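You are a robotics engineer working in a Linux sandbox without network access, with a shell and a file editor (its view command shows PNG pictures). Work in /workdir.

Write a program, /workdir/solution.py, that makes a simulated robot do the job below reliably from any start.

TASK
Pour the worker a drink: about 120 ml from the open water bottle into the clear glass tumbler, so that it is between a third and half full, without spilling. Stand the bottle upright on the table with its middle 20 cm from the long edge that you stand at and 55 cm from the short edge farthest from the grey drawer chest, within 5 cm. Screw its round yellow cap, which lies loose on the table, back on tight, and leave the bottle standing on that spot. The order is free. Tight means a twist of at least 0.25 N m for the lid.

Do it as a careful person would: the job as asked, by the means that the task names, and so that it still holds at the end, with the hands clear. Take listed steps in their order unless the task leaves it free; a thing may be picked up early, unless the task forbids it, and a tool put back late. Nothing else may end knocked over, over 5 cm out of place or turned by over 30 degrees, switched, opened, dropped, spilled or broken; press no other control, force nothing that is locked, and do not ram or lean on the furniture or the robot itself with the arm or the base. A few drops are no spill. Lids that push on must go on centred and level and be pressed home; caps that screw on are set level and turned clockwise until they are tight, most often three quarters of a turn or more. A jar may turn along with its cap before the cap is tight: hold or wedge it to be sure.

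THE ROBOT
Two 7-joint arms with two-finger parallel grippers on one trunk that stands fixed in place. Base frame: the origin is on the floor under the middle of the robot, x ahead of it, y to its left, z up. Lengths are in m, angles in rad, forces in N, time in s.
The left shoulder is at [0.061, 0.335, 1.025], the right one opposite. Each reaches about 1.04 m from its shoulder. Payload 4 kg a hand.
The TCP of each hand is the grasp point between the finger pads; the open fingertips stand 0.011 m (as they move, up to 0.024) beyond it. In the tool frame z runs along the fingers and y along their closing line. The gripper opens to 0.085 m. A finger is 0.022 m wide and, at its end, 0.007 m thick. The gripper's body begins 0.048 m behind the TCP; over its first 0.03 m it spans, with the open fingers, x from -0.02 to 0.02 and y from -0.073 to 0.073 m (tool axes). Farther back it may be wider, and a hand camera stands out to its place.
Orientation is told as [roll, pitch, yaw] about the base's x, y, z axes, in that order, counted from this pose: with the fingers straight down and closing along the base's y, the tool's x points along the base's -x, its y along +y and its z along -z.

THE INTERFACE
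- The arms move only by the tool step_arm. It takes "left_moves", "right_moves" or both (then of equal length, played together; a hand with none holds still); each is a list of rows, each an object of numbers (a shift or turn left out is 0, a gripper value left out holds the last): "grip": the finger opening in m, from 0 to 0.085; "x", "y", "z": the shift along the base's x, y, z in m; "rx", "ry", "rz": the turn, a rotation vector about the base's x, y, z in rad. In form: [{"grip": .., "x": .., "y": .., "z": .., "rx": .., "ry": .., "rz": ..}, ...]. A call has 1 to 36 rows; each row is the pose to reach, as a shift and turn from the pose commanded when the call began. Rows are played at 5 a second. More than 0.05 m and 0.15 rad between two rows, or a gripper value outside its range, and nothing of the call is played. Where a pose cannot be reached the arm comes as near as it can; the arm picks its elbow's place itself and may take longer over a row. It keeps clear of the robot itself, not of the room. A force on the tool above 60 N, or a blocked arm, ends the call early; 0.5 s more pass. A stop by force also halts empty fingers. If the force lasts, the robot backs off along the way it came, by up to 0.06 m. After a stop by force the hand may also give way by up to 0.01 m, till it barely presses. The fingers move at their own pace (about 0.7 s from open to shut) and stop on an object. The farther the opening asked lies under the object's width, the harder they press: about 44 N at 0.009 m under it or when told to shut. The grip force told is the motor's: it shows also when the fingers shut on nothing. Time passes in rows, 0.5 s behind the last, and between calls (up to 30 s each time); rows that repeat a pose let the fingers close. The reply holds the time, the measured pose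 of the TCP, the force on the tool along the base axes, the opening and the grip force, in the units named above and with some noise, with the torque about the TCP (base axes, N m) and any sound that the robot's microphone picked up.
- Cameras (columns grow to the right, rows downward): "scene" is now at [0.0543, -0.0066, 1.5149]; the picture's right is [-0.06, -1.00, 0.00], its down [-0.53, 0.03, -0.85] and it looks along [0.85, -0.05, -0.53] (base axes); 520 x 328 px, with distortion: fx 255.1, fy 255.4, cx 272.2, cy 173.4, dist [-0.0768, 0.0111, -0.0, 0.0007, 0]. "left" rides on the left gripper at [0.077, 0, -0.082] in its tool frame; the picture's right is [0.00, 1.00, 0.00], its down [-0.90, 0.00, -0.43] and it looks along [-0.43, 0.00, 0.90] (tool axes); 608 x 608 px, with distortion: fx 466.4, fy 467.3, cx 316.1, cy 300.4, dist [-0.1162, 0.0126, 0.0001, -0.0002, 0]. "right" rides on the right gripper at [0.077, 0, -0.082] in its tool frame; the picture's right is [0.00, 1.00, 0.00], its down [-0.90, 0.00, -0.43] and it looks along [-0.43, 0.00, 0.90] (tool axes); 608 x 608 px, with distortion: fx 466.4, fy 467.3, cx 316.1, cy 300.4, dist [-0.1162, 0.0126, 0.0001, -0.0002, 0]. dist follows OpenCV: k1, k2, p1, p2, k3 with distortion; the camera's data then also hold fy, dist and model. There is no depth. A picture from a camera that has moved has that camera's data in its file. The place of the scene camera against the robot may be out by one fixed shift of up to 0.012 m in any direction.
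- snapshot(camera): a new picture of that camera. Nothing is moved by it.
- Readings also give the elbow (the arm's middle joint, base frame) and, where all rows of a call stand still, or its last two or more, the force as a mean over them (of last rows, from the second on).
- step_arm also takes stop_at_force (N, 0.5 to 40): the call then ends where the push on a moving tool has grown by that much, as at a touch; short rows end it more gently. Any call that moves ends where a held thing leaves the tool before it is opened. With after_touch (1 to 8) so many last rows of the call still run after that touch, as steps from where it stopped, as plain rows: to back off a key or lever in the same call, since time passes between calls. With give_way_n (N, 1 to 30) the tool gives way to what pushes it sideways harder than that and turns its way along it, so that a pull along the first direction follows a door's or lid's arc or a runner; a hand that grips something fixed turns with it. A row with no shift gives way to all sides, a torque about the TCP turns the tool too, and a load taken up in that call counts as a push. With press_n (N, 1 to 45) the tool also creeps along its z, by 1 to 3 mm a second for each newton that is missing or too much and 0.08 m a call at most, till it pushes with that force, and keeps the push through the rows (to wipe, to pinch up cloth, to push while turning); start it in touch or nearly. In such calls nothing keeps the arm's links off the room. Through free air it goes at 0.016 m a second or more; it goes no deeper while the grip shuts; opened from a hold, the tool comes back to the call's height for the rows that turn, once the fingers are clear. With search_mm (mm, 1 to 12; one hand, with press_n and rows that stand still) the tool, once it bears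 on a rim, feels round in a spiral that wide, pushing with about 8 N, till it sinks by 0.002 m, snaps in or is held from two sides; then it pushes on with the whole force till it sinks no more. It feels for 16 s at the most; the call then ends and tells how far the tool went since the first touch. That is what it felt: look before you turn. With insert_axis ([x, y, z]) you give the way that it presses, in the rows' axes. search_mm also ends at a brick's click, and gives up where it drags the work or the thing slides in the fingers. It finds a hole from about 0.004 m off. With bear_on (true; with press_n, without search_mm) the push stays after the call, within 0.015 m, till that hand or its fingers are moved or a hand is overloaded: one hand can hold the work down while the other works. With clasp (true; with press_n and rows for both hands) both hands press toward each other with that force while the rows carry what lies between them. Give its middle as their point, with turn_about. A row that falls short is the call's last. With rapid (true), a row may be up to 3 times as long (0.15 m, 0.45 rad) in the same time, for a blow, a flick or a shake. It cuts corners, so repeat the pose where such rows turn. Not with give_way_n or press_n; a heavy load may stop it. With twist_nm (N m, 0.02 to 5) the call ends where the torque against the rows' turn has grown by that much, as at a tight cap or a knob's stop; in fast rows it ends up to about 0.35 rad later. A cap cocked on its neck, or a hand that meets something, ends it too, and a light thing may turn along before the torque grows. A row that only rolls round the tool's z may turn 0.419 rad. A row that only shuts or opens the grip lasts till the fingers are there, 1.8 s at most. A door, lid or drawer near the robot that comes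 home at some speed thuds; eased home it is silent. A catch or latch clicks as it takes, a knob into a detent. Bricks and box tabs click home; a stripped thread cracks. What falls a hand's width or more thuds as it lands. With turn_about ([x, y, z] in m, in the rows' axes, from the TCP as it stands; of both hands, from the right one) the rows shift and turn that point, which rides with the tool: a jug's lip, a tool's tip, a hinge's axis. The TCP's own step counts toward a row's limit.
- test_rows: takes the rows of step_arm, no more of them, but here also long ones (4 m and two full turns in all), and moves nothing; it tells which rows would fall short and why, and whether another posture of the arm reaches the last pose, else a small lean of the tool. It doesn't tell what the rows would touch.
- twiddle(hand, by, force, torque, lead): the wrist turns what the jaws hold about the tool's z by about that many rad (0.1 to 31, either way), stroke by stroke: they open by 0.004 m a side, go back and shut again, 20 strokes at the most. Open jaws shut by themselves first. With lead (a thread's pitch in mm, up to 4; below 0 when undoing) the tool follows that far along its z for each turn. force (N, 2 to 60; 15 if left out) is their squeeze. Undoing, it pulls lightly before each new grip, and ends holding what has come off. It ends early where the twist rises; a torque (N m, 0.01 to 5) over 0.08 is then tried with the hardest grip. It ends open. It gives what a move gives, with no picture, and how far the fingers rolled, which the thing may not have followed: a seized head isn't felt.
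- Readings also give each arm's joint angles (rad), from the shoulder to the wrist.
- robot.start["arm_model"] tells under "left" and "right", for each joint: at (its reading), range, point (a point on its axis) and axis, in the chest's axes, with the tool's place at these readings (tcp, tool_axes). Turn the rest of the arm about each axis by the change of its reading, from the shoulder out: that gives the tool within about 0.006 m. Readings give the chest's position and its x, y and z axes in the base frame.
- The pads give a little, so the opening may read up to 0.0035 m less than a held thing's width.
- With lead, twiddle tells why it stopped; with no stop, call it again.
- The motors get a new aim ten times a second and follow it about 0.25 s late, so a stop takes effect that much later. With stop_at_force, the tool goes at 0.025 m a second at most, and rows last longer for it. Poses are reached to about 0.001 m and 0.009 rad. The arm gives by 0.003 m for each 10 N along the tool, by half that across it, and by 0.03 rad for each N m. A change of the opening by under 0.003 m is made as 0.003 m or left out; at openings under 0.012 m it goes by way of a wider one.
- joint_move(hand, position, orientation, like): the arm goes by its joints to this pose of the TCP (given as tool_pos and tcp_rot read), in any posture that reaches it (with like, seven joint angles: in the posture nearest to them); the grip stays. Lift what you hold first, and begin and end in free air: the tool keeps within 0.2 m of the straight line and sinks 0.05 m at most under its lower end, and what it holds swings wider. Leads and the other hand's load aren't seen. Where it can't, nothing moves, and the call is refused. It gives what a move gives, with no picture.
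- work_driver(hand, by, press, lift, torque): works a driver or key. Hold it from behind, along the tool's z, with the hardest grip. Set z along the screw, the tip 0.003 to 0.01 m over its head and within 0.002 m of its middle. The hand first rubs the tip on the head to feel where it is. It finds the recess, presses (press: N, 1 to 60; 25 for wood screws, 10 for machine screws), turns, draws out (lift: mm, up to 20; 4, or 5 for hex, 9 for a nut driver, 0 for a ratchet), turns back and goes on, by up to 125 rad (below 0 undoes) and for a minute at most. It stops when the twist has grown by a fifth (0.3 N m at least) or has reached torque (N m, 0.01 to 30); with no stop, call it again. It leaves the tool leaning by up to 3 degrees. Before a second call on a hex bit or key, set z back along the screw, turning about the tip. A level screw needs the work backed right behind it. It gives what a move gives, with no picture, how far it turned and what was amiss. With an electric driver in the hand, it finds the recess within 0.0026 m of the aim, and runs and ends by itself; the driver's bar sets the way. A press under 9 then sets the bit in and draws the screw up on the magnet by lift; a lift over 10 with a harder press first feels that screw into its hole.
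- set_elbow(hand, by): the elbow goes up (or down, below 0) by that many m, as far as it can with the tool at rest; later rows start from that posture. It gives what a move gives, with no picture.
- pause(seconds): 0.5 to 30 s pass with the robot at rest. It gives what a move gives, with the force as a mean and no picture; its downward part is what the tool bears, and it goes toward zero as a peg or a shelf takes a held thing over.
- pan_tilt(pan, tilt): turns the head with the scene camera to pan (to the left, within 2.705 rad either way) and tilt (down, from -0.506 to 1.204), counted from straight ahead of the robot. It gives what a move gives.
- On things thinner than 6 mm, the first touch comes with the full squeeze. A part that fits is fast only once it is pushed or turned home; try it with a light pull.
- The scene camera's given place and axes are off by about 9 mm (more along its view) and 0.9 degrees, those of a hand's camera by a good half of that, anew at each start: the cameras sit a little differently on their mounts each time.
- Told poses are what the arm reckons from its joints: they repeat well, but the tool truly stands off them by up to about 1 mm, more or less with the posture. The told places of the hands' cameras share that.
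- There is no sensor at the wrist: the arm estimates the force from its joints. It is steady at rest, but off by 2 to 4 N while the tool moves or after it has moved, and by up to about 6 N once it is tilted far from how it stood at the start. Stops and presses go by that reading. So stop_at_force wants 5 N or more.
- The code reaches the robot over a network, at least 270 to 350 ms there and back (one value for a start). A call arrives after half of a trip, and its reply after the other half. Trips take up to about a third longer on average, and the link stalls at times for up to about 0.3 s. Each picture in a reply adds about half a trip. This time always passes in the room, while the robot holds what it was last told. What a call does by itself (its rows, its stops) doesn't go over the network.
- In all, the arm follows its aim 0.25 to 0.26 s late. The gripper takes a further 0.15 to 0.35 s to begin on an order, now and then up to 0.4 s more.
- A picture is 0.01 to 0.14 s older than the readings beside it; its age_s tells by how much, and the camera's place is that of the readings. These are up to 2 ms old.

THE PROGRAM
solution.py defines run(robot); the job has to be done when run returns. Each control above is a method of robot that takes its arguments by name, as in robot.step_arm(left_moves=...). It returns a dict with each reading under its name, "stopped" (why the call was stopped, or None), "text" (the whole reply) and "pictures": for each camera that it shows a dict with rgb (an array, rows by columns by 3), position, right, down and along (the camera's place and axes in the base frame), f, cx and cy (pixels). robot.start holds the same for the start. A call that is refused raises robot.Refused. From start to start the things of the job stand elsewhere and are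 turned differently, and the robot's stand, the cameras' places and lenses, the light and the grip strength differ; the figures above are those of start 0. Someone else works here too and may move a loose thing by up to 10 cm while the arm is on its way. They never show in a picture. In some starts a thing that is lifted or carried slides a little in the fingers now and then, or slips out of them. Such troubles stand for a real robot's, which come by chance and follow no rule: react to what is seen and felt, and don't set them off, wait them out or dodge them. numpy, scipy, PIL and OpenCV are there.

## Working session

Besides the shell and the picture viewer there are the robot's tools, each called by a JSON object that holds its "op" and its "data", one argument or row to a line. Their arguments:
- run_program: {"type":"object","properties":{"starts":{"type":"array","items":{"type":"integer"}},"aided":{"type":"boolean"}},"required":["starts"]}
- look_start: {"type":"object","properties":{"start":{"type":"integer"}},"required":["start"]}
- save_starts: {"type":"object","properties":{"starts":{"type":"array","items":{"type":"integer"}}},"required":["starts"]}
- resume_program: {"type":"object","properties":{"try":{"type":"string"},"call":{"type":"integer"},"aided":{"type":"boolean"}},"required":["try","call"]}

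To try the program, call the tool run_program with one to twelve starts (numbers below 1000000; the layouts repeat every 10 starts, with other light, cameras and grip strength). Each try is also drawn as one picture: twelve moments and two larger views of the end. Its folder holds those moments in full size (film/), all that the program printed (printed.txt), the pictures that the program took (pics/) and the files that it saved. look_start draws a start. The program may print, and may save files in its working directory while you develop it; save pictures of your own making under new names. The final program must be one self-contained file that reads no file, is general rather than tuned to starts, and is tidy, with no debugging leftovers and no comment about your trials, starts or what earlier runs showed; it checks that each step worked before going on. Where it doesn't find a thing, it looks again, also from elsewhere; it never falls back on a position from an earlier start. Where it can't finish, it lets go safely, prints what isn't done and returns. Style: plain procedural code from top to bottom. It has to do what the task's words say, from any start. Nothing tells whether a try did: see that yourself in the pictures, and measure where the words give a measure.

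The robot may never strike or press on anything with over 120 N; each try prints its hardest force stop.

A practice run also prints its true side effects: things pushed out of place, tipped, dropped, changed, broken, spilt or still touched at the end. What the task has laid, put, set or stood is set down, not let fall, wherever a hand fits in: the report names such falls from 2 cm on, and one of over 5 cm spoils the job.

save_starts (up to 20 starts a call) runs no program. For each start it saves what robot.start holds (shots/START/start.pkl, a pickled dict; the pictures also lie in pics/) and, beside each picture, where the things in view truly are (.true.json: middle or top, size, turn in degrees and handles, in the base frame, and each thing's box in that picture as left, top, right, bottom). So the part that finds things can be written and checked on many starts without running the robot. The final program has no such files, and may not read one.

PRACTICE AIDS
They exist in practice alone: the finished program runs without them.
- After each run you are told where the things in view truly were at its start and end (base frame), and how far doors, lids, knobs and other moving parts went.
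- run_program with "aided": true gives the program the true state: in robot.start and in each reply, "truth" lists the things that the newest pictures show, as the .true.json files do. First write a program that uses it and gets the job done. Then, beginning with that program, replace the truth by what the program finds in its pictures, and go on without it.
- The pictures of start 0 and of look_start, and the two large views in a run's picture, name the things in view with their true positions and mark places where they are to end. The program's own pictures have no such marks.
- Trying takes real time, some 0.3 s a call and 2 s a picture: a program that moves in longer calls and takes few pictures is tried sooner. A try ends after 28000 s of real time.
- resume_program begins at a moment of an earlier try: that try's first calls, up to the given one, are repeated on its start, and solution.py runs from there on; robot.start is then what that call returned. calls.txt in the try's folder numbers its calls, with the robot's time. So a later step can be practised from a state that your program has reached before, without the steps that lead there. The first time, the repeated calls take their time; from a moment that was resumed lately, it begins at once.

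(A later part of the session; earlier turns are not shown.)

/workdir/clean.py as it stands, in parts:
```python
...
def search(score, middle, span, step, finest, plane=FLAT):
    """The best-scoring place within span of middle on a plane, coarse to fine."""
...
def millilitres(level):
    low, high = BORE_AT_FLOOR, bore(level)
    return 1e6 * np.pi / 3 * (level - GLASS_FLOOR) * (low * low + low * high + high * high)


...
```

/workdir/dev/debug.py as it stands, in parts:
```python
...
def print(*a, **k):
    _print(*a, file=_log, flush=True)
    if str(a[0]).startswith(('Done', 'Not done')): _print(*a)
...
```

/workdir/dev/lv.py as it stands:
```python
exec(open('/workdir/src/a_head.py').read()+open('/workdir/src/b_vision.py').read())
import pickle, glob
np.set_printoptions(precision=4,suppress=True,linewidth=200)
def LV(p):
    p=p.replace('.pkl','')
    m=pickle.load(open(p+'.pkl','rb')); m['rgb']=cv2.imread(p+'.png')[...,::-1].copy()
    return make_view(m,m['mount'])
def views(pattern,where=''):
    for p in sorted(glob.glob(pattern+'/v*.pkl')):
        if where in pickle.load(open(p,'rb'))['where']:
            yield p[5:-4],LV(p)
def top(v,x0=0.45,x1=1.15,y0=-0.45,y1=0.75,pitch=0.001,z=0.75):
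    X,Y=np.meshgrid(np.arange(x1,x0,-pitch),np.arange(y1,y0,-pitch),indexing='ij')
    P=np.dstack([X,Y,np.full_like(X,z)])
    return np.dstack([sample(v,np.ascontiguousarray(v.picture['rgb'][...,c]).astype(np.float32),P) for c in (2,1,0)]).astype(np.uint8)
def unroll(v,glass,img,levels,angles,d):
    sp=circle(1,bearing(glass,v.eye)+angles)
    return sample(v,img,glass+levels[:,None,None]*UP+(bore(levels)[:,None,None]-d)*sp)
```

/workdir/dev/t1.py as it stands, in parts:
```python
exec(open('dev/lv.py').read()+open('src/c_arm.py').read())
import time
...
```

View /workdir/pics/m.png

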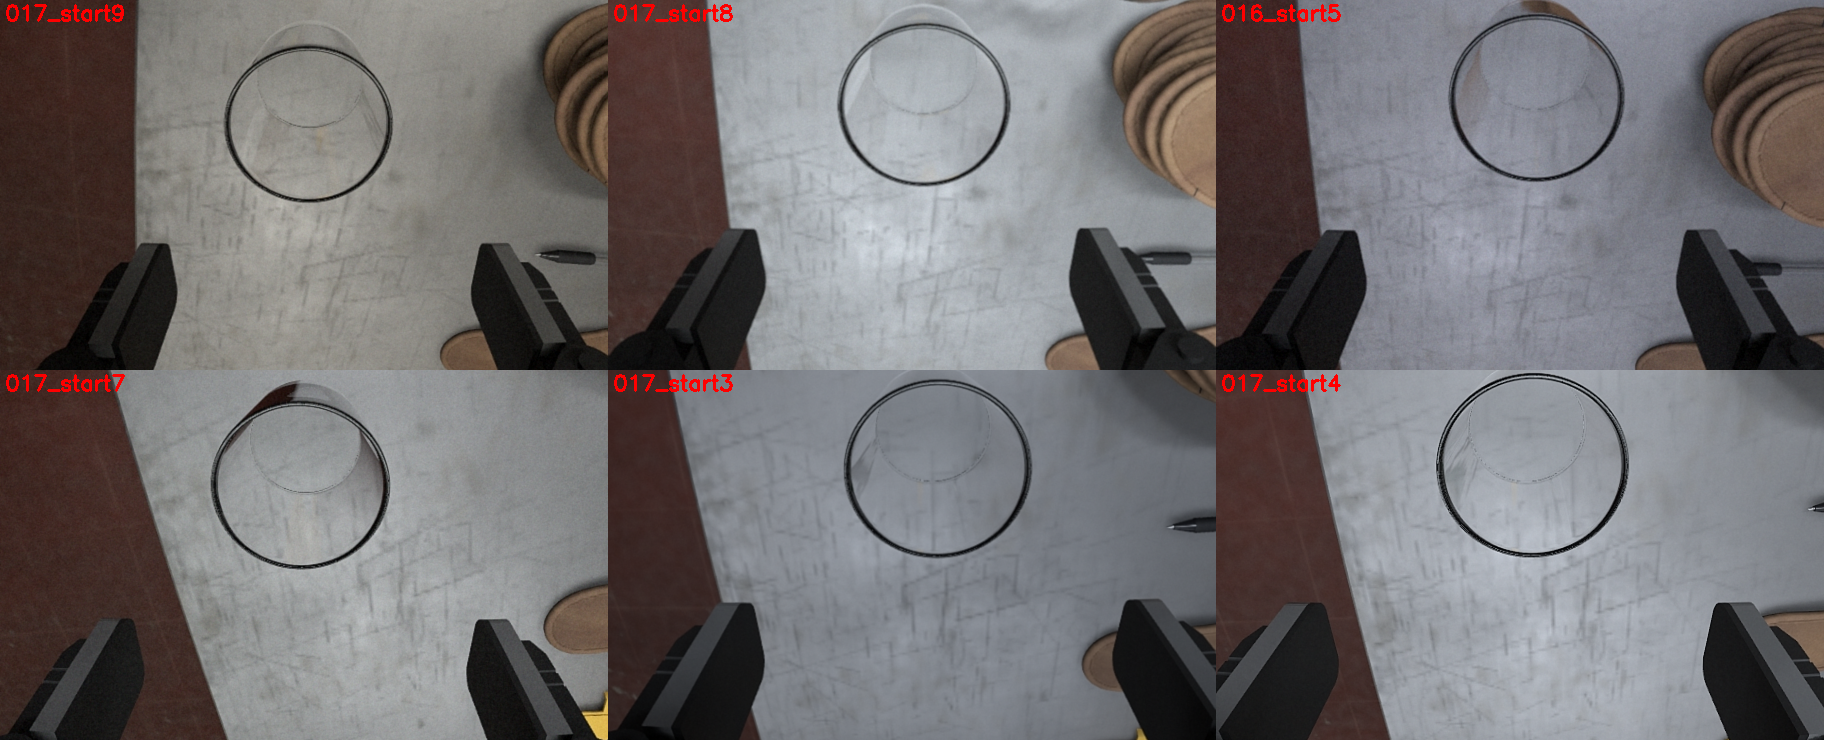

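{"op": "run_program", "data": {
  "starts": [8,9,10,12,15,16],
  "aided": true
}}

```text
start 8: the program ran to its end; ended at 647 s after 334 calls; force stops 0; side effects: none; picture: runs/018_start8/film.png
truly, at the start (base frame, m): water bottle middle [0.755, -0.097, 0.856], turned 81.0 degrees; tumbler middle [0.69, -0.19, 0.796], turned -90.0 degrees; table marking spot top [0.8, 0.23, 0.75], turned -90.0 degrees; pen middle [0.624, 0.158, 0.755], turned -63.0 degrees
truly, at the end (base frame, m): water bottle middle [0.749, 0.102, 0.856], turned 136.0 degrees; tumbler middle [0.69, -0.19, 0.796], turned -90.0 degrees; table marking spot top [0.8, 0.23, 0.75], turned -90.0 degrees; lid middle [0.749, 0.102, 0.96], turned -13.0 degrees; left marking template middle [0.615, 0.375, 0.759], turned -5.0 degrees; left insole middle [0.651, 0.397, 0.755], turned -3.0 degrees; pen middle [0.624, 0.158, 0.755], turned -63.0 degrees; left insole middle [0.693, 0.521, 0.791], turned 0.0 degrees; left insole middle [0.687, 0.523, 0.785], turned 0.0 degrees
Done: about 116 ml poured, the cap is tight and the bottle is on its spot.

start 9: the program ran to its end; ended at 438 s after 230 calls; force stops 0; side effects: none; picture: runs/018_start9/film.png
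truly, at the start (base frame, m): water bottle middle [0.714, 0.015, 0.856], turned 69.0 degrees; tumbler middle [0.615, -0.17, 0.796], turned -35.0 degrees; table marking spot top [0.75, 0.28, 0.75], turned -90.0 degrees; pen middle [0.574, 0.208, 0.755], turned -63.0 degrees
truly, at the end (base frame, m): water bottle middle [0.696, 0.146, 0.856], turned 81.0 degrees; tumbler middle [0.615, -0.17, 0.796], turned -35.0 degrees; table marking spot top [0.75, 0.28, 0.75], turned -90.0 degrees; lid middle [0.696, 0.146, 0.96], turned -2.0 degrees; left marking template middle [0.565, 0.425, 0.759], turned -5.0 degrees; pen middle [0.574, 0.208, 0.755], turned -63.0 degrees; left insole middle [0.601, 0.447, 0.755], turned -3.0 degrees; marked left insole middle [0.889, -0.153, 0.818], turned 177.0 degrees; marked left insole middle [0.895, -0.156, 0.824], turned 176.0 degrees; marked left insole middle [0.882, -0.146, 0.805], turned -179.0 degrees; marked left insole middle [0.895, -0.151, 0.812], turned 177.0 degrees; marked left insole middle [0.896, -0.143, 0.799], turned -180.0 degrees; marked left insole middle [0.891, -0.141, 0.793], turned -179.0 degrees; left insole middle [0.643, 0.571, 0.791], turned 0.0 degrees; marked left insole middle [0.9, -0.137, 0.787], turned -177.0 degrees; left insole middle [0.637, 0.573, 0.785], turned 0.0 degrees
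Done: about 113 ml poured, the cap is tight and the bottle is on its spot.

start 10: the program ran to its end; ended at 546 s after 278 calls; force stops 0; side effects: none; picture: runs/018_start10/film.png
truly, at the start (base frame, m): water bottle middle [0.803, -0.036, 0.856], turned 128.0 degrees; tumbler middle [0.714, -0.185, 0.796], turned -122.0 degrees; table marking spot top [0.85, 0.23, 0.75], turned -90.0 degrees
truly, at the end (base frame, m): water bottle middle [0.801, 0.1, 0.856], turned 134.0 degrees; tumbler middle [0.714, -0.185, 0.796], turned -122.0 degrees; table marking spot top [0.85, 0.23, 0.75], turned -90.0 degrees; lid middle [0.801, 0.1, 0.96], turned 3.0 degrees; left marking template middle [0.665, 0.375, 0.759], turned -5.0 degrees; left insole middle [0.701, 0.397, 0.755], turned -3.0 degrees; pen middle [0.674, 0.158, 0.755], turned -63.0 degrees
Done: about 114 ml poured, the cap is tight and the bottle is on its spot.

start 12: the program ran to its end; ended at 421 s after 234 calls; force stops 0; side effects: none; picture: runs/018_start12/film.png
truly, at the start (base frame, m): water bottle middle [0.771, -0.048, 0.856], turned -175.0 degrees; tumbler middle [0.701, -0.227, 0.796], turned -118.0 degrees; table marking spot top [0.8, 0.23, 0.75], turned -90.0 degrees; pen middle [0.624, 0.158, 0.755], turned -63.0 degrees
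truly, at the end (base frame, m): water bottle middle [0.751, 0.103, 0.856], turned -164.0 degrees; tumbler middle [0.701, -0.227, 0.796], turned -118.0 degrees; table marking spot top [0.8, 0.23, 0.75], turned -90.0 degrees; lid middle [0.751, 0.103, 0.96], turned -1.0 degrees; left marking template middle [0.615, 0.375, 0.759], turned -5.0 degrees; left insole middle [0.651, 0.397, 0.755], turned -3.0 degrees; pen middle [0.624, 0.158, 0.755], turned -63.0 degrees; left insole middle [0.693, 0.521, 0.791], turned 0.0 degrees; left insole middle [0.687, 0.523, 0.785], turned 0.0 degrees
Done: about 116 ml poured, the cap is tight and the bottle is on its spot.

start 15: the program ran to its end; ended at 712 s after 578 calls; force stops 0; side effects: none; picture: runs/018_start15/film.png
truly, at the start (base frame, m): water bottle middle [0.757, -0.011, 0.856], turned 13.0 degrees; tumbler middle [0.702, -0.18, 0.796], turned 164.0 degrees; table marking spot top [0.8, 0.23, 0.75], turned -90.0 degrees
truly, at the end (base frame, m): water bottle middle [0.745, 0.106, 0.856], turned 37.0 degrees; tumbler middle [0.702, -0.18, 0.796], turned 164.0 degrees; table marking spot top [0.8, 0.23, 0.75], turned -90.0 degrees; lid middle [0.745, 0.106, 0.96], turned -9.0 degrees; left marking template middle [0.615, 0.375, 0.759], turned -5.0 degrees; left insole middle [0.651, 0.397, 0.755], turned -3.0 degrees; pen middle [0.624, 0.158, 0.755], turned -63.0 degrees; left insole middle [0.693, 0.521, 0.791], turned 0.0 degrees; left insole middle [0.687, 0.523, 0.785], turned 0.0 degrees
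Done: about 116 ml poured, the cap is tight and the bottle is on its spot.

start 16: the program ran to its end; ended at 417 s after 230 calls; force stops 0; side effects: none; picture: runs/018_start16/film.png
truly, at the start (base frame, m): water bottle middle [0.765, 0.019, 0.856], turned 100.0 degrees; tumbler middle [0.68, -0.129, 0.796], turned -80.0 degrees; table marking spot top [0.8, 0.28, 0.75], turned -90.0 degrees; pen middle [0.624, 0.208, 0.755], turned -63.0 degrees
truly, at the end (base frame, m): water bottle middle [0.747, 0.144, 0.856], turned 109.0 degrees; tumbler middle [0.68, -0.129, 0.796], turned -80.0 degrees; table marking spot top [0.8, 0.28, 0.75], turned -90.0 degrees; lid middle [0.747, 0.144, 0.96], turned -8.0 degrees; left marking template middle [0.615, 0.425, 0.759], turned -5.0 degrees; pen middle [0.624, 0.208, 0.755], turned -63.0 degrees; left insole middle [0.651, 0.447, 0.755], turned -3.0 degrees
Done: about 120 ml poured, the cap is tight and the bottle is on its spot.
```

```bash
cd /workdir; python3 dev/ev.py 'runs/018*' | cut -c1-900; cat dev/s.py
```

```text
018_start10 looks 2 level ['0.0460', '0.0635'] tilt 88.8 | bring, lB 58.9@10.3, rB 57.7@16.1, 
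   327.6 l cap_bottle/lift_cap/move z0.9315 STOP the held thing left the tool; the commanded pose is now the measu HEARD heard: thud
  , LIFT_CAP-FAIL, SIGHT_CAP-FAIL, rB 59.3@9.1, press z0.9887, press z0.9824 [0.0014, -0.0037, -0.0062], twiddle z0.9807 4.538 , 
   Done: about 114 ml poured, the cap is tight and the bottle is on its spot.
018_start12 looks 2 level ['0.0465', '0.0687'] tilt 89.4 | bring, lB 59.6@8.8, rB 58.0@11.9, press z0.9821, twiddle z0.9791 4.538 , 
   Done: about 116 ml poured, the cap is tight and the bottle is on its spot.
018_start15 looks 2 level ['0.0465', '0.0705'] tilt 89.2 | bring, lB 57.3@15.3, slide -19.5 q0.06, 
   154.1 l carry_bottle/stand_bottle/move z0.8588 STOP the force on the tool changed by as much as was asked; the comman
  , lB 56.8@12.7, slide -6.5 q0.40, slide 10.5 q0.07, 
   492.0 l pour/stand_bottle/move z0.8513 STOP the force on the tool changed by as much as was asked; the comman
  , lB 58.9@10.3, slide -7.0 q0.39, rB 57.6@15.7, press z0.9822, twiddle z0.9801 4.538 , 
   Done: about 116 ml poured, the cap is tight and the bottle is on its spot.
018_start16 looks 2 level ['0.0475', '0.0709'] tilt 89.2 | bring, lB 59.2@11.1, slide -3.0 q0.40, slide -3.0 q0.40, rB 56.7@14.1, press z0.9821, twiddle z0.9794 4.363 , 
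   Done: about 120 ml poured, the cap is tight and the bottle is on its spot.
018_start8 looks 2 level ['0.0465', '0.0513'] tilt 89.2 | bring, lB 58.2@12.3, rB 58.9@12.2, 
   341.0 l cap_bottle/lift_cap/move z1.0407 STOP the held thing left the tool; the commanded pose is now the measu HEARD heard: thud
  , LIFT_CAP-FAIL, rB 58.2@11.8, LIFT_CAP-FAIL, rB 58.2@11.4, press z0.9824, twiddle z0.9796 4.119 , 
   Done: about 116 ml poured, the cap is tight and the bottle is on its spot.
018_start9 looks 2 level ['0.0457', '0.0700'] tilt 89.0 | bring, lB 59.6@8.7, rB 58.0@12.4, press z0.9818, twiddle z0.9798 4.363 , slide -3.5 q0.40, slide -3.0 q0.40, 
   Done: about 113 ml poured, the cap is tight and the bottle is on its spot.
# compact log: python3 dev/s.py RUN [from_view] [to_view] [m]  (m: with moves)
import sys,re
run=sys.argv[1]; a=int(sys.argv[2]) if len(sys.argv)>2 else 0; b=int(sys.argv[3]) if len(sys.argv)>3 else 999; moves='m' in sys.argv[4:]
n=0; out=[]
for l in open(run+'/log.txt'):
    l=re.sub(r'np.float(32|64)\(([^)]*)\)',r'\2',l.rstrip()); l=l.replace('array(','').replace('])',']'); l=re.sub(r'(\d\.\d{4})\d+',r'\1',l); l=re.sub(r' +',' ',l).replace(', 0.75 ]',']').replace(', ',',')
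    if l.startswith('LOOK'):
        n=int(l[6:9])
        if a<=n<=b:
            p=l.split(' ',6); w=p[3].split('/')[-1]
            want='l' if 'cap' in w else 'w' if 'bottle' in w or 'neck' in w else 't' if 'glass' in w else ''
            tr=' '.join(m.group(0) for m in re.finditer(r"\('(.)',.*?\)",p[6]) if m.group(1) in want or (w=='look_round'))
            out.append('\n%s %s %s %s %s'%(p[1],p[2][0],w,p[5] if p[5]!='0.0' else '',tr.replace("'",'')))
    elif a<=n<=b:
        if l.startswith(' ='):
            if 'pour_once' in out[-1:][0:1].__str__() and ('find_glass' in l or 'find_ring' in l): out[-1]+=''; continue
            out[-1:]=[(out[-1] if out else '')+l.replace('find_','')]
        elif 'STOP' in l or 'heard' in l or moves or not l.startswith(' '):
            p=l.split(' ')
            if l.startswith(' '): p[3]='/'.join(p[3].split('/')[-2:])
            out.append('\n '+re.sub(r' q\[.*?\]','',' '.join(p))[:260])
print(''.join(out))
```

```bash
cd /workdir; python3 dev/s.py runs/018_start15 12 48 | cut -c1-230; grep -c LOOK runs/018_start15/log.txt; grep "pour_once tilt" runs/018_start15/log.txt | awk 'NR%12==1' | cut -c1-120
```

```text
v012 r look_from_three_sides   = gauge [ 0.6979 -0.1852 0.75 ] [ 0. 0. -6. 0. 0. 0.] 0.30s = calibrate [ 0.7012 -0.1797 0.842 ] ('mount',[-3.9076,-3.0831,-6.0627,1.8359,-2.315 ,-0.1515])
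v013 r watch_glass  (t,[0.702,-0.18,0.796],0,164.0) = gauge [ 0.7028 -0.1778 0.75 ] [-3.9 -3.1 -2.1 1.8 -2.3 -0.2] 0.26s
v014 l sight_bottle  (w,[0.757,-0.011,0.856],0,13.0) = bottle ([ 0.7558,-0.0122],1.1808)
v015 l sight_bottle  (w,[0.757,-0.011,0.856],0,13.0) = bottle ([ 0.7553,-0.0112],1.4930)
v016 l grasp_bottle  (w,[0.757,-0.012,0.857],0,14.0) = label_top (-0.0005,0.3647)
v017 l bottle_secure  (w,[0.76,-0.013,0.857],0,19.0) = label_top (-0.0195,0.0601)
  154.1 l stand_bottle/move p[0.758,-0.0125,0.8588] F[-2.0,1.8,-1.8] T-0.39 o0.0568 g12.8 STOP stopped in row 5 (left hand): the force on the tool changed by as much as was asked; the commanded pose now lies on the row's line,as f
v018 l sight_bottle  (w,[0.76,-0.013,0.856],0,19.0) = bottle ([ 0.759,-0.014],1.1407)
v019 l sight_bottle  (w,[0.76,-0.013,0.856],0,19.0) = bottle ([ 0.758,-0.013],1.5544)
v020 l grasp_bottle  (w,[0.76,-0.014,0.857],0,19.0) = label_top (-0.0014,0.3641)
v021 l bottle_secure  (w,[0.76,-0.014,0.881],0,19.0) = label_top (-0.0014,0.3740)
v022 l bottle_secure  (w,[0.75,-0.028,0.881],0,25.0) = label_top (-0.0010,0.3774)
v023 l bottle_secure  (w,[0.739,-0.041,0.882],0,30.0) = label_top (-0.0025,0.3800)
v024 r watch_glass  (t,[0.702,-0.18,0.796],0,164.0) = gauge [ 0.7029 -0.1778 0.75 ] [-3.9 -3.1 -2.1 1.8 -2.3 -0.2] 0.32s
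v025 l bottle_secure 14.9 (w,[0.737,-0.053,0.89],14,29.0) = label_top (-0.0014,0.3847)
v026 l bottle_secure 30.2 (w,[0.732,-0.067,0.888],30,26.0) = label_top (-0.0005,0.3910)
v027 l bottle_secure 45.0 (w,[0.728,-0.085,0.881],45,20.0) = label_top (-0.0019,0.3867)
v028 r pour_once 45.0  = level (0.0635,0.0067)
v029 r pour_once 51.0  = level (0.0630,0.0065)
v030 r pour_once 57.0  = level (0.0615,0.0055)
v031 r pour_once 63.0  = level (0.0600,0.0060)
v032 r pour_once 68.1  = level (0.0640,0.0060)
v033 r pour_once 71.7  = sight_mouth [ 0.126 0. -0.0015] = level (0.0625,0.0060)
v034 r pour_once 74.3  = sight_mouth [ 0.1247 0. -0.0007] = level (0.0602,0.0064)
v035 r pour_once 76.4  = sight_mouth [ 0.1236 0. -0.0003] = level (0.0402,0.0059)
v036 r pour_once 78.0  = sight_mouth [ 0.1238 0. -0.0019] = level (0.0620,0.0069)
v037 r pour_once 79.3  = sight_mouth [ 0.1234 0. -0.0007] = level (0.0645,0.0058)
v038 r pour_once 80.6  = sight_mouth [ 0.1231 0. -0.0006] = level (0.0625,0.0062)
v039 r pour_once 81.9  = sight_mouth [ 0.1228 0. -0.0001] = level (0.0635,0.0063)
v040 r pour_once 83.2  = sight_mouth [ 0.1229 0. -0.0005] = level (0.0612,0.0065)
v041 r pour_once 84.5  = sight_mouth [ 0.1229 0. -0.0006] = level (0.0397,0.0067)
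v042 r pour_once 85.8  = sight_mouth [ 0.1225 0. -0.0002] = level (0.0155,0.0131)
v043 r pour_once 87.1  = sight_mouth [ 0.1232 0. -0.0005] = level (0.0217,0.0380)
v044 r pour_once 88.3  = sight_mouth [ 0.1231 0. -0.0004] = level (0.0282,0.0451)
v045 r pour_once 89.0  = sight_mouth [ 0.123 0. -0.0005] = level (0.0352,0.0476)
v046 r pour_once 89.0  = sight_mouth [ 0.1238 0. -0.0007] = level (0.0410,0.0643)
v047 r pour_once 89.0  = sight_mouth [ 0.1233 0. -0.0004] = level (0.0432,0.0645)
v048 r pour_once 89.0  = sight_mouth [ 0.1234 0. -0.0002] = level (0.0462,0.0488)
248
LOOK v028 right pour/pour_once tilt 45.0 [('w', [0.728, -0.085, 0.881], 45, 20.0), ('t', [0.702, -0.18, 0.796], 0, 164.0
LOOK v040 right pour/pour_once tilt 83.2 [('w', [0.732, -0.067, 0.866], 83, -8.0), ('t', [0.702, -0.18, 0.796], 0, 164.0
LOOK v060 right pour/pour_once tilt 45.9 [('w', [0.725, -0.086, 0.881], 46, 20.0), ('t', [0.702, -0.18, 0.796], 0, 164.0
LOOK v072 right pour/pour_once tilt 49.3 [('w', [0.727, -0.077, 0.874], 50, 18.0), ('t', [0.702, -0.18, 0.796], 0, 164.0
LOOK v084 right pour/pour_once tilt 52.8 [('w', [0.727, -0.074, 0.871], 53, 16.0), ('t', [0.702, -0.18, 0.796], 0, 164.0
LOOK v096 right pour/pour_once tilt 56.3 [('w', [0.728, -0.07, 0.868], 56, 13.0), ('t', [0.702, -0.18, 0.796], 0, 164.0)
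LOOK v108 right pour/pour_once tilt 59.8 [('w', [0.729, -0.068, 0.864], 60, 11.0), ('t', [0.702, -0.18, 0.796], 0, 164.0
LOOK v120 right pour/pour_once tilt 63.3 [('w', [0.73, -0.065, 0.859], 63, 8.0), ('t', [0.702, -0.18, 0.796], 0, 164.0)]
LOOK v132 right pour/pour_once tilt 66.7 [('w', [0.731, -0.062, 0.855], 67, 6.0), ('t', [0.702, -0.18, 0.796], 0, 164.0)
LOOK v144 right pour/pour_once tilt 70.2 [('w', [0.73, -0.061, 0.85], 70, 2.0), ('t', [0.702, -0.18, 0.796], 0, 164.0)]
LOOK v156 right pour/pour_once tilt 73.7 [('w', [0.735, -0.068, 0.849], 73, 0.0), ('t', [0.702, -0.18, 0.796], 0, 164.0)
LOOK v168 right pour/pour_once tilt 77.2 [('w', [0.734, -0.071, 0.857], 77, -4.0), ('t', [0.702, -0.18, 0.796], 0, 164.0
LOOK v180 right pour/pour_once tilt 80.6 [('w', [0.735, -0.069, 0.862], 81, -8.0), ('t', [0.702, -0.18, 0.796], 0, 164.0
LOOK v192 right pour/pour_once tilt 84.1 [('w', [0.734, -0.068, 0.867], 84, -11.0), ('t', [0.702, -0.18, 0.796], 0, 164.
LOOK v204 right pour/pour_once tilt 87.6 [('w', [0.737, -0.069, 0.873], 88, -16.0), ('t', [0.702, -0.18, 0.796], 0, 164.
```

```bash
cd /workdir; python3 dev/s.py runs/018_start15 48 58 m | cut -c1-200; python3 dev/s.py runs/018_start15 205 224 | cut -c1-230; cat > dev/t2.py <<'E'
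exec(open('dev/lv.py').read())
T=[]
for n in (48,49,50,54,210,212):
    v=LV('runs/018_start15/v%03d'%n); a=np.ascontiguousarray(v.picture['rgb'][:,:,::-1]); cv2.putText(a,str(n),(5,20),0,0.7,(0,0,255),2); T.append(a)
cv2.imwrite('pics/m.png',np.vstack([np.hstack(T[:3]),np.hstack(T[3:])]))
E
python3 dev/t2.py
```

```text
v048 r pour_once 89.0  = sight_mouth [ 0.1234 0. -0.0002] = level (0.0462,0.0488)
  228.4 l pour_once/tilt_bottle p[0.736,-0.0508,0.8449] F[0.5,1.7,-3.0] T-0.45 o0.0568 g13.3
  234.6 l pour_once/tilt_bottle p[0.7378,-0.0405,0.8643] F[-3.0,1.0,-1.5] T-0.22 o0.0568 g12.6
v049 l bottle_secure  (w,[0.736,-0.04,0.884],1,31.0) = label_top (-0.0064,0.3964)
  236.1 r travel/move p[0.6295,-0.2698,0.9642] F[1.9,-2.2,-0.3] T0.28 o0.0851 g0.1
v050 r watch_glass  (t,[0.702,-0.18,0.796],0,164.0) = gauge [ 0.7029 -0.1781 0.75 ] [-3.9 -3.1 -2.1 1.8 -2.3 -0.2] 0.35s = level (0.0445,0.0690)
  238.7 l carry_through/move p[0.7377,-0.0408,0.8648] F[-3.1,1.1,-2.1] T-0.26 o0.0568 g12.8
v051 l bottle_secure  (w,[0.736,-0.04,0.884],1,31.0) = label_top (-0.0015,0.3952)
  240.1 l carry_through/move p[0.7399,-0.0416,0.8648] F[-2.6,2.4,-2.2] T-0.33 o0.0568 g12.1
v052 l bottle_secure  (w,[0.738,-0.041,0.884],1,31.0) = label_top (-0.0019,0.3953)
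  241.6 r travel/move p[0.6297,-0.2705,0.964] F[1.4,-1.0,-0.4] T0.13 o0.0851 g0.1
v053 r watch_glass  (t,[0.702,-0.18,0.796],0,164.0) = gauge [ 0.7024 -0.1778 0.75 ] [-3.9 -3.1 -2.1 1.8 -2.3 -0.2] 0.29s
  244.7 l pour_once/tilt_bottle p[0.7368,-0.0492,0.874] F[-1.0,1.5,-3.3] T-0.37 o0.0568 g12.5
v054 l bottle_secure 14.9 (w,[0.734,-0.053,0.892],15,30.0) = label_top (-0.0015,0.3955)
  247.3 l pour_once/tilt_bottle p[0.7343,-0.0604,0.8748] F[-2.0,-0.3,-0.7] T-0.03 o0.0568 g12.7
v055 l bottle_secure 30.2 (w,[0.73,-0.069,0.891],30,27.0) = label_top (-0.0009,0.4000)
  250.0 l pour_once/tilt_bottle p[0.7302,-0.0748,0.8687] F[1.2,3.2,-2.7] T-0.57 o0.0568 g12.4
v056 l bottle_secure 45.0 (w,[0.725,-0.087,0.882],45,21.0) = label_top (-0.0009,0.4000)
v057 r pour_once 45.0  = level (0.0447,0.0695)
  252.0 l pour_once/tilt_bottle p[0.7301,-0.0748,0.8689] F[1.0,3.2,-3.2] T-0.61 o0.0568 g12.5
v058 r pour_once 45.3  = level (0.0447,0.0687)
  253.4 l pour_once/tilt_bottle p[0.731,-0.0733,0.8686] F[1.1,2.5,-3.1] T-0.49 o0.0568 g12.3

v205 r pour_once 87.9  = sight_mouth [ 0.1102 0. -0.0134] = level (0.0447,0.0700)
v206 r pour_once 88.2  = sight_mouth [ 0.1101 0. -0.0132] = level (0.0445,0.0701)
v207 r pour_once 88.5  = sight_mouth [ 0.1101 0. -0.0133] = level (0.0447,0.0705)
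v208 r pour_once 88.8  = sight_mouth [ 0.1102 0. -0.0133] = level (0.0460,0.0688)
v209 r pour_once 88.8  = sight_mouth [ 0.1095 0. -0.013 ] = level (0.0465,0.0674)
v210 r pour_once 89.0  = sight_mouth [ 0.1106 0. -0.0135] = level (0.0465,0.0675)
v211 r pour_once 89.2  = sight_mouth [ 0.1099 0. -0.0132] = level (0.0475,0.0688)
v212 l bottle_secure  (w,[0.744,-0.043,0.884],4,31.0) = label_top (0.0105,0.0705)
  492.0 l stand_bottle/move p[0.7513,-0.0445,0.8513] F[-0.3,1.4,0.0] T-0.27 o0.0563 g12.5 STOP stopped in row 13 (left hand): the force on the tool changed by as much as was asked; the commanded pose now lies on the row's line,as 
v213 r watch_glass  (t,[0.702,-0.18,0.796],0,164.0) = gauge [ 0.7029 -0.1781 0.75 ] [-3.9 -3.1 -2.1 1.8 -2.3 -0.2] 0.31s = level (0.0465,0.0705)
v214 l sight_bottle  (w,[0.747,-0.045,0.856],0,31.0) = bottle ([ 0.7462,-0.0453],1.0627)
v215 l sight_bottle  (w,[0.747,-0.045,0.856],0,31.0) = bottle ([ 0.7457,-0.0448],1.2410)
v216 l grasp_bottle  (w,[0.747,-0.045,0.857],0,30.0) = label_top (-0.0009,0.3810)
v217 l bottle_secure  (w,[0.748,-0.046,0.881],0,30.0) = label_top (-0.0020,0.3950)
v218 l bottle_secure  (w,[0.748,-0.015,0.882],0,33.0) = label_top (0.0005,0.3946)
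v219 l bottle_secure  (w,[0.748,0.015,0.882],0,35.0) = label_top (-0.0019,0.3903)
v220 l bottle_secure  (w,[0.748,0.045,0.882],0,37.0) = label_top (-0.0005,0.3933)
v221 l bottle_secure  (w,[0.747,0.077,0.879],0,35.0) = label_top (-0.0069,0.3921)
v222 l bottle_secure  (w,[0.746,0.106,0.878],1,38.0) = label_top (-0.0014,0.3944)
v223 l sight_bottle  (w,[0.748,0.106,0.856],0,37.0) = bottle ([0.7463,0.1049],1.0428)
v224 r sight_bottle  (w,[0.748,0.106,0.856],0,37.0) = bottle ([0.7478,0.1059],1.0606)
```

View /workdir/pics/m.png

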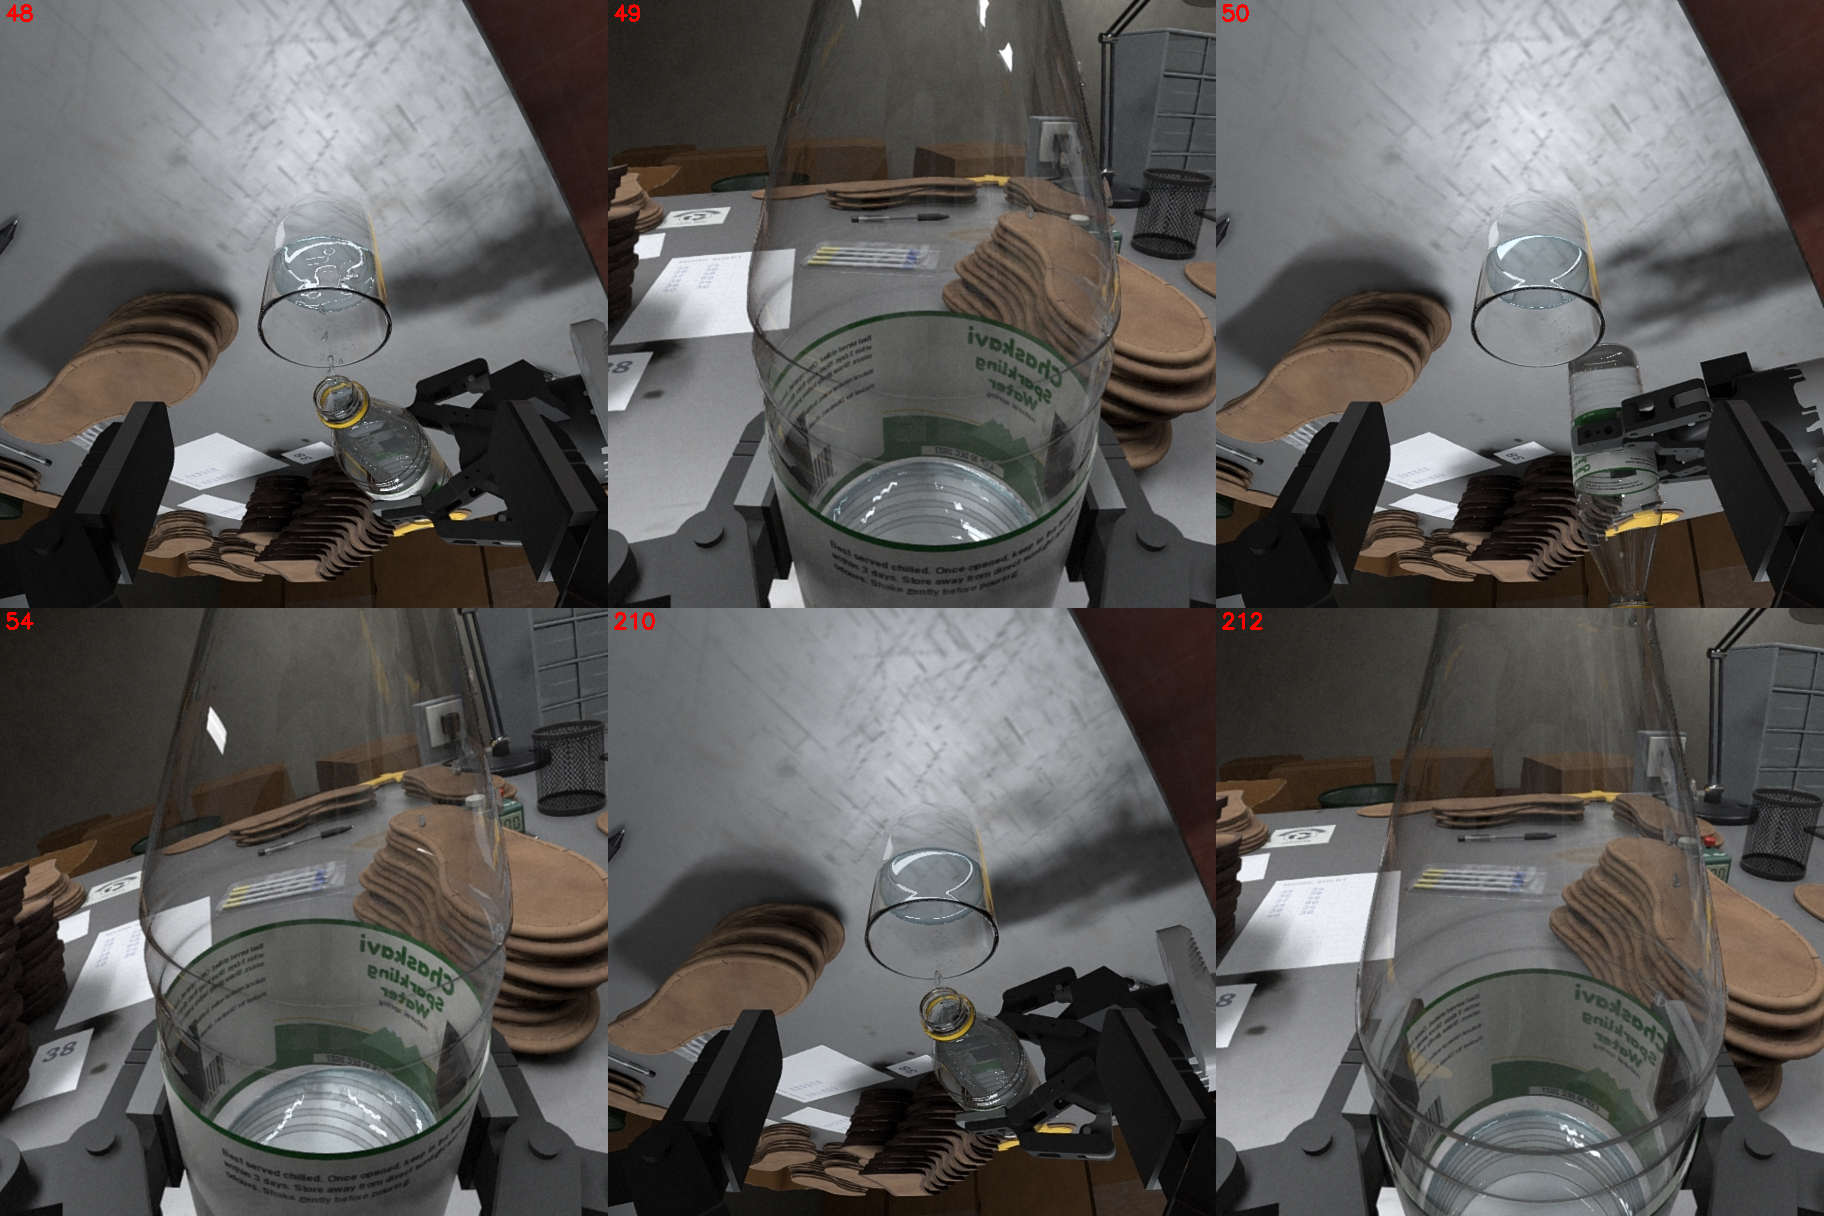

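```bash
cd /workdir; cat > dev/t3.py <<'E'
exec(open('dev/lv.py').read())
import re
for r in sorted(glob.glob('runs/01[678]*')):
    L=open(r+'/log.txt').read().split('\n'); out=[]; t=0; where=''
    for l in L:
        m=re.match(r'\s+(\d+\.\d) [lr] ',l)
        if m: t=float(m.group(1))
        if l.startswith('LOOK'): where=l.split()[3].split('/')[-1]; tilt=l.split()[5]
        m=re.search(r'find_level \(np.float64\((.*?)\), np.float32\((.*?)\)',l)
        if m and float(m.group(2))>0.012:
            out.append('%s:%.0f'%(tilt if where=='pour_once' else 'END',millilitres(float(m.group(1)))))
            if where!='pour_once': break
    print(r[5:],*out)
E
python3 dev/t3.py; python3 dev/s.py runs/018_start15 140 160 | cut -c1-130;  grep "pour_once/tilt" runs/018_start15/log.txt | awk '{print $1,$(NF-8),$(NF-7)}' | awk '{if ($2!=p) print; p=$2}' | head -20
```

```text
016_start0 85.8:15 87.1:40 88.1:66 88.6:81 88.9:92 89.1:102 89.1:113 89.1:113 89.4:120 END:118
016_start2 85.8:21 87.1:37 88.2:60 88.7:78 88.9:91 89.0:100 89.0:108 89.0:113 89.0:114 89.2:117 89.4:116 89.7:123 END:120
016_start3 85.8:19 87.1:42 88.0:63 88.4:79 88.7:92 88.7:101 88.7:107 88.7:112 88.7:108 89.0:115 89.2:118 END:113
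016_start4 87.1:41 88.1:66 88.4:83 88.6:93 88.7:101 88.8:107 88.8:114 88.8:117 88.8:111 89.1:119 END:119
016_start5 85.8:17 87.1:38 88.1:60 88.7:80 88.8:94 88.8:100 88.9:110 88.9:111 89.0:114 89.0:115 89.2:121 END:119
016_start6 85.8:17 87.1:38 88.1:60 88.8:77 89.1:93 89.1:104 89.1:108 89.1:114 89.1:120 END:116
017_start1 84.5:0 85.8:23 87.1:41 88.1:63 88.7:83 88.8:94 88.9:105 88.9:110 88.9:113 88.9:115 89.1:115 89.4:118 89.6:123 END:121
017_start3 87.1:40 88.0:61 88.5:78 88.8:94 88.8:103 88.8:108 88.8:110 88.9:115 88.9:112 89.2:118 89.4:123 END:120
017_start4 87.1:46 87.8:63 88.3:81 88.6:92 88.7:102 88.7:106 88.8:113 88.8:114 89.0:118 END:116
017_start7 85.8:17 87.1:37 88.2:61 88.6:80 88.7:93 88.7:100 88.8:103 89.0:116 END:112
017_start8
017_start9
018_start10 84.5:3 85.8:29 87.1:41 88.1:62 88.6:80 88.8:95 88.8:106 88.8:111 88.8:113 88.8:118 END:114
018_start12 85.8:14 87.1:33 88.4:58 88.9:79 88.9:91 88.9:101 88.9:106 88.9:109 89.0:115 89.0:116 89.2:117 89.4:120 END:116
018_start15 85.8:13 87.1:33 88.3:54 89.0:77 89.0:97 89.0:105 89.0:115 END:109
018_start16 85.8:37 87.1:38 87.9:62 88.3:80 88.5:90 88.6:99 88.7:107 88.7:110 88.7:114 88.7:115 88.9:116 89.2:120 END:120
018_start8 85.8:19 87.1:31 88.4:58 89.0:78 89.1:93 89.1:99 89.2:106 89.2:113 89.2:116 89.2:120 END:116
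018_start9 85.8:11 87.1:39 88.2:62 88.7:79 89.0:95 89.0:104 89.0:110 89.0:120 END:113

v140 r pour_once 69.1  = level (0.0447,0.0706)
v141 r pour_once 69.3  = level (0.0447,0.0719)
v142 r pour_once 69.6  = level (0.0447,0.0715)
v143 r pour_once 69.9  = level (0.0447,0.0707)
v144 r pour_once 70.2  = level (0.0447,0.0711)
v145 r pour_once 70.5  = level (0.0447,0.0708)
v146 r pour_once 70.8  = level (0.0447,0.0705)
v147 r pour_once 71.1  = level (0.0447,0.0706)
v148 r pour_once 71.4  = level (0.0447,0.0707)
v149 r pour_once 71.7  = sight_mouth [ 0.1199 0. -0.0083] = level (0.0447,0.0715)
v150 r pour_once 71.9  = sight_mouth [ 0.1183 0. -0.0088] = level (0.0447,0.0709)
v151 r pour_once 72.2  = sight_mouth [ 0.1174 0. -0.0087] = level (0.0447,0.0706)
v152 r pour_once 72.5  = sight_mouth [ 0.1169 0. -0.0088] = level (0.0447,0.0705)
v153 r pour_once 72.8  = sight_mouth [ 0.1161 0. -0.0087] = level (0.0447,0.0707)
v154 r pour_once 73.1  = sight_mouth [ 0.1154 0. -0.0085] = level (0.0447,0.0701)
v155 r pour_once 73.4  = sight_mouth [ 0.1147 0. -0.0084] = level (0.0447,0.0713)
v156 r pour_once 73.7  = sight_mouth [ 0.1145 0. -0.0081] = level (0.0445,0.0703)
v157 r pour_once 74.0  = sight_mouth [ 0.1145 0. -0.0082] = level (0.0445,0.0697)
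v158 r pour_once 74.3  = sight_mouth [ 0.114 0. -0.0078] = level (0.0447,0.0699)
v159 r pour_once 74.6  = sight_mouth [ 0.1142 0. -0.0081] = level (0.0445,0.0705)
v160 r pour_once 74.8  = sight_mouth [ 0.1138 0. -0.0081] = level (0.0447,0.0700)
188.5 o0.0568 g12.4
488.2 o0.0563 g12.1
```

```bash
cd /workdir; for r in 8 10; do echo == $r; grep -n "^#\|STOP\|choose_capping\|cap_in_fingers" runs/018_start$r/log.txt | cut -c1-220; done; cat dev/capl.sh
```

```text
== 8
14:    = choose_capping_spot [0.6801 0.2542 0.75  ]  
33:# sight_cap True cap [0.7697 0.2213 0.7565] top [0. 0. 1.] hold None
43:# pick_cap True cap [0.7697 0.2213 0.7565] top [0. 0. 1.] hold [-0.0005  0.      0.0205]
51:# bring_cap None cap [0.6796 0.2549 0.7565] top [0.0032 0.0016 1.    ] hold None
67:# sight_cap True cap [0.6797 0.2554 0.7565] top [0. 0. 1.] hold None
345:# sight_cap True cap [0.6797 0.2557 0.7565] top [0. 0. 1.] hold None
357:# pick_cap True cap [0.6797 0.2557 0.7565] top [0. 0. 1.] hold [-0.0001 -0.      0.0192]
358:LOOK v072 left cap_bottle/lift_cap/cap_in_fingers tilt 0.0 [('w', [0.755, 0.104, 0.857], 0, 147.0), ('t', [0.69, -0.19, 0.796], 0, -90.0), ('l', [0.679, 0.255, 0.782], 0, -88.0)]
359:    = cap_in_fingers -0.0002160477843863287  2.55s
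361:   341.0 l cap_bottle/lift_cap/move  p[0.6809, 0.2547, 1.0407] F[-0.6, -0.2, 1.6] T-0.14 o0.0205 g0.1 q[0.2, 0.9, 0.5, 0.6, -0.4, 1.8, 0.0] STOP stopped in row 14 (left hand): the held thing left the tool; the comman
362:# lift_cap False cap [0.6797 0.2557 0.7565] top [ 0.011  -0.0069  0.9999] hold [-0.0001 -0.      0.0192]
384:# sight_cap True cap [0.6737 0.2525 0.7565] top [0. 0. 1.] hold None
414:# sight_cap True cap [0.6737 0.2525 0.7565] top [0. 0. 1.] hold None
426:# pick_cap True cap [0.6737 0.2525 0.7565] top [0. 0. 1.] hold [0.0003 0.     0.0198]
427:LOOK v083 left cap_bottle/lift_cap/cap_in_fingers tilt 0.0 [('w', [0.755, 0.104, 0.857], 0, 146.0), ('t', [0.69, -0.19, 0.796], 0, -90.0), ('l', [0.674, 0.252, 0.781], 0, -77.0)]
428:    = cap_in_fingers 0.0006559475989352026  1.62s
431:LOOK v084 left cap_bottle/lift_cap/cap_secure/cap_in_fingers tilt 0.0 [('w', [0.755, 0.104, 0.856], 0, 146.0), ('t', [0.69, -0.19, 0.796], 0, -90.0), ('l', [0.68, 0.254, 1.026], 1, -78.0)]
432:    = cap_in_fingers -0.008550217282286185  1.68s
433:# lift_cap False cap [0.6737 0.2525 0.7565] top [ 0.008 -0.005  1.   ] hold [0.0003 0.     0.0198]
459:# sight_cap True cap [0.679  0.2565 0.7565] top [0. 0. 1.] hold None
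489:# sight_cap True cap [0.679  0.2565 0.7565] top [0. 0. 1.] hold None
498:# pick_cap True cap [0.679  0.2565 0.7565] top [0. 0. 1.] hold [-0.0001 -0.      0.0193]
499:LOOK v095 left cap_bottle/lift_cap/cap_in_fingers tilt 0.0 [('w', [0.756, 0.104, 0.857], 0, 146.0), ('t', [0.69, -0.19, 0.796], 0, -90.0), ('l', [0.679, 0.255, 0.781], 0, -79.0)]
500:    = cap_in_fingers -0.00019313073955488038  1.42s
503:LOOK v096 left cap_bottle/lift_cap/cap_secure/cap_in_fingers tilt 0.0 [('w', [0.756, 0.104, 0.857], 0, 146.0), ('t', [0.69, -0.19, 0.796], 0, -90.0), ('l', [0.68, 0.254, 1.021], 0, -80.0)]
504:    = cap_in_fingers 4.45574144711311e-05  1.62s
505:# lift_cap True cap [0.679  0.2565 0.7565] top [0.    0.009 1.   ] hold [-0.0001 -0.      0.0193]
532:LOOK v105 left cap_bottle/seat_cap/cap_secure/cap_in_fingers tilt 0.0 [('w', [0.681, 0.253, 0.857], 0, 157.0), ('t', [0.69, -0.19, 0.796], 0, -90.0), ('l', [0.68, 0.253, 0.991], 0, -80.0)]
533:    = cap_in_fingers -0.0004023550101737608  2.01s
537:   609.8 l cap_bottle/tighten_cap {'by': 8.0} p[0.6803, 0.2531, 0.9796] F[0.2, 1.3, 0.3] T-0.11 o0.0464 g0.0 q[0.2, 0.8, 0.2, 0.8, -0.2, 1.5, 1.0] STOP the twist at the wrist rose to the torque asked for ['fingers ro
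== 10
14:    = choose_capping_spot [0.6846 0.2624 0.75  ]  
33:# sight_cap True cap [0.8205 0.2204 0.7565] top [0. 0. 1.] hold None
42:# pick_cap True cap [0.8205 0.2204 0.7565] top [0. 0. 1.] hold [-0.0017  0.      0.0215]
50:# bring_cap None cap [0.6849 0.2626 0.7565] top [-0.0058 -0.0062  1.    ] hold None
66:# sight_cap True cap [0.685  0.2636 0.7565] top [0. 0. 1.] hold None
315:# sight_cap True cap [0.685  0.2633 0.7565] top [0. 0. 1.] hold None
327:# pick_cap True cap [0.685  0.2633 0.7565] top [0. 0. 1.] hold [ 0.0006 -0.      0.0196]
328:LOOK v063 left cap_bottle/lift_cap/cap_in_fingers tilt 0.0 [('w', [0.806, 0.101, 0.857], 0, 144.0), ('t', [0.714, -0.185, 0.796], 0, -122.0), ('l', [0.685, 0.263, 0.782], 0, -85.0)]
329:    = cap_in_fingers 0.001138167290632175  3.06s
331:   327.6 l cap_bottle/lift_cap/move  p[0.684, 0.2629, 0.9315] F[0.2, 2.0, -1.9] T0.01 o0.0222 g0.1 q[0.3, 0.9, 0.5, 0.9, -0.4, 1.4, 0.1] STOP stopped in row 8 (left hand): the held thing left the tool; the commanded 
332:# lift_cap False cap [0.685  0.2633 0.7565] top [-0.007 -0.002  1.   ] hold [ 0.0006 -0.      0.0196]
343:# sight_cap False cap [0.7142 0.2455 0.7565] top [-0.007 -0.002  1.   ] hold None
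359:# sight_cap True cap [0.7145 0.2459 0.7565] top [0. 0. 1.] hold None
389:# sight_cap True cap [0.7145 0.246  0.7565] top [0. 0. 1.] hold None
401:# pick_cap True cap [0.7145 0.246  0.7565] top [0. 0. 1.] hold [-0.0004 -0.      0.0195]
402:LOOK v075 left cap_bottle/lift_cap/cap_in_fingers tilt 0.0 [('w', [0.806, 0.1, 0.857], 0, 143.0), ('t', [0.714, -0.185, 0.796], 0, -122.0), ('l', [0.714, 0.246, 0.782], 0, -70.0)]
403:    = cap_in_fingers -5.909785236092268e-05  1.31s
406:LOOK v076 left cap_bottle/lift_cap/cap_secure/cap_in_fingers tilt 0.0 [('w', [0.806, 0.1, 0.857], 0, 143.0), ('t', [0.714, -0.185, 0.796], 0, -122.0), ('l', [0.684, 0.263, 1.021], 1, -70.0)]
407:    = cap_in_fingers -0.0008068276397830434  2.00s
408:# lift_cap True cap [0.7145 0.246  0.7565] top [0.011  0.002  0.9999] hold [-0.0004 -0.      0.0195]
438:LOOK v086 left cap_bottle/seat_cap/cap_secure/cap_in_fingers tilt 0.0 [('w', [0.684, 0.262, 0.857], 0, 154.0), ('t', [0.714, -0.185, 0.796], 0, -122.0), ('l', [0.683, 0.262, 0.991], 1, -70.0)]
439:    = cap_in_fingers -0.0015102907293349265  1.75s
442:   474.5 l cap_bottle/seat_cap {'press_n': 6, 'search_mm': 3} p[0.6861, 0.2596, 0.9824] F[-0.3, 2.4, -1.5] T-0.04 o0.0312 g29.5 q[0.3, 0.9, 0.5, 0.8, -0.4, 1.6, 0.1] STOP stopped in row 12 (left hand): it sank and be
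445:   505.8 l cap_bottle/tighten_cap {'by': 8.0} p[0.683, 0.262, 0.9807] F[0.3, 1.2, -3.0] T-0.14 o0.0472 g0.1 q[0.2, 0.8, 0.2, 0.8, -0.2, 1.5, 0.6] STOP the twist at the wrist rose to the torque asked for ['fingers rol
# cap story of a run
awk '/^LOOK/{ if (match($0,/\(.l., [^)]*\)/)) l=substr($0,RSTART+6,RLENGTH-7); else l="-"; v=$2 } /^#/{print v, $0, " TRUE", l} /STOP|heard/{print}' $1/log.txt | sed -E 's/q\[[^]]*\]//; s/ +/ /g; s/stopped in row [0-9]+ //; s/; the commanded.*//' | cut -c1-200
```

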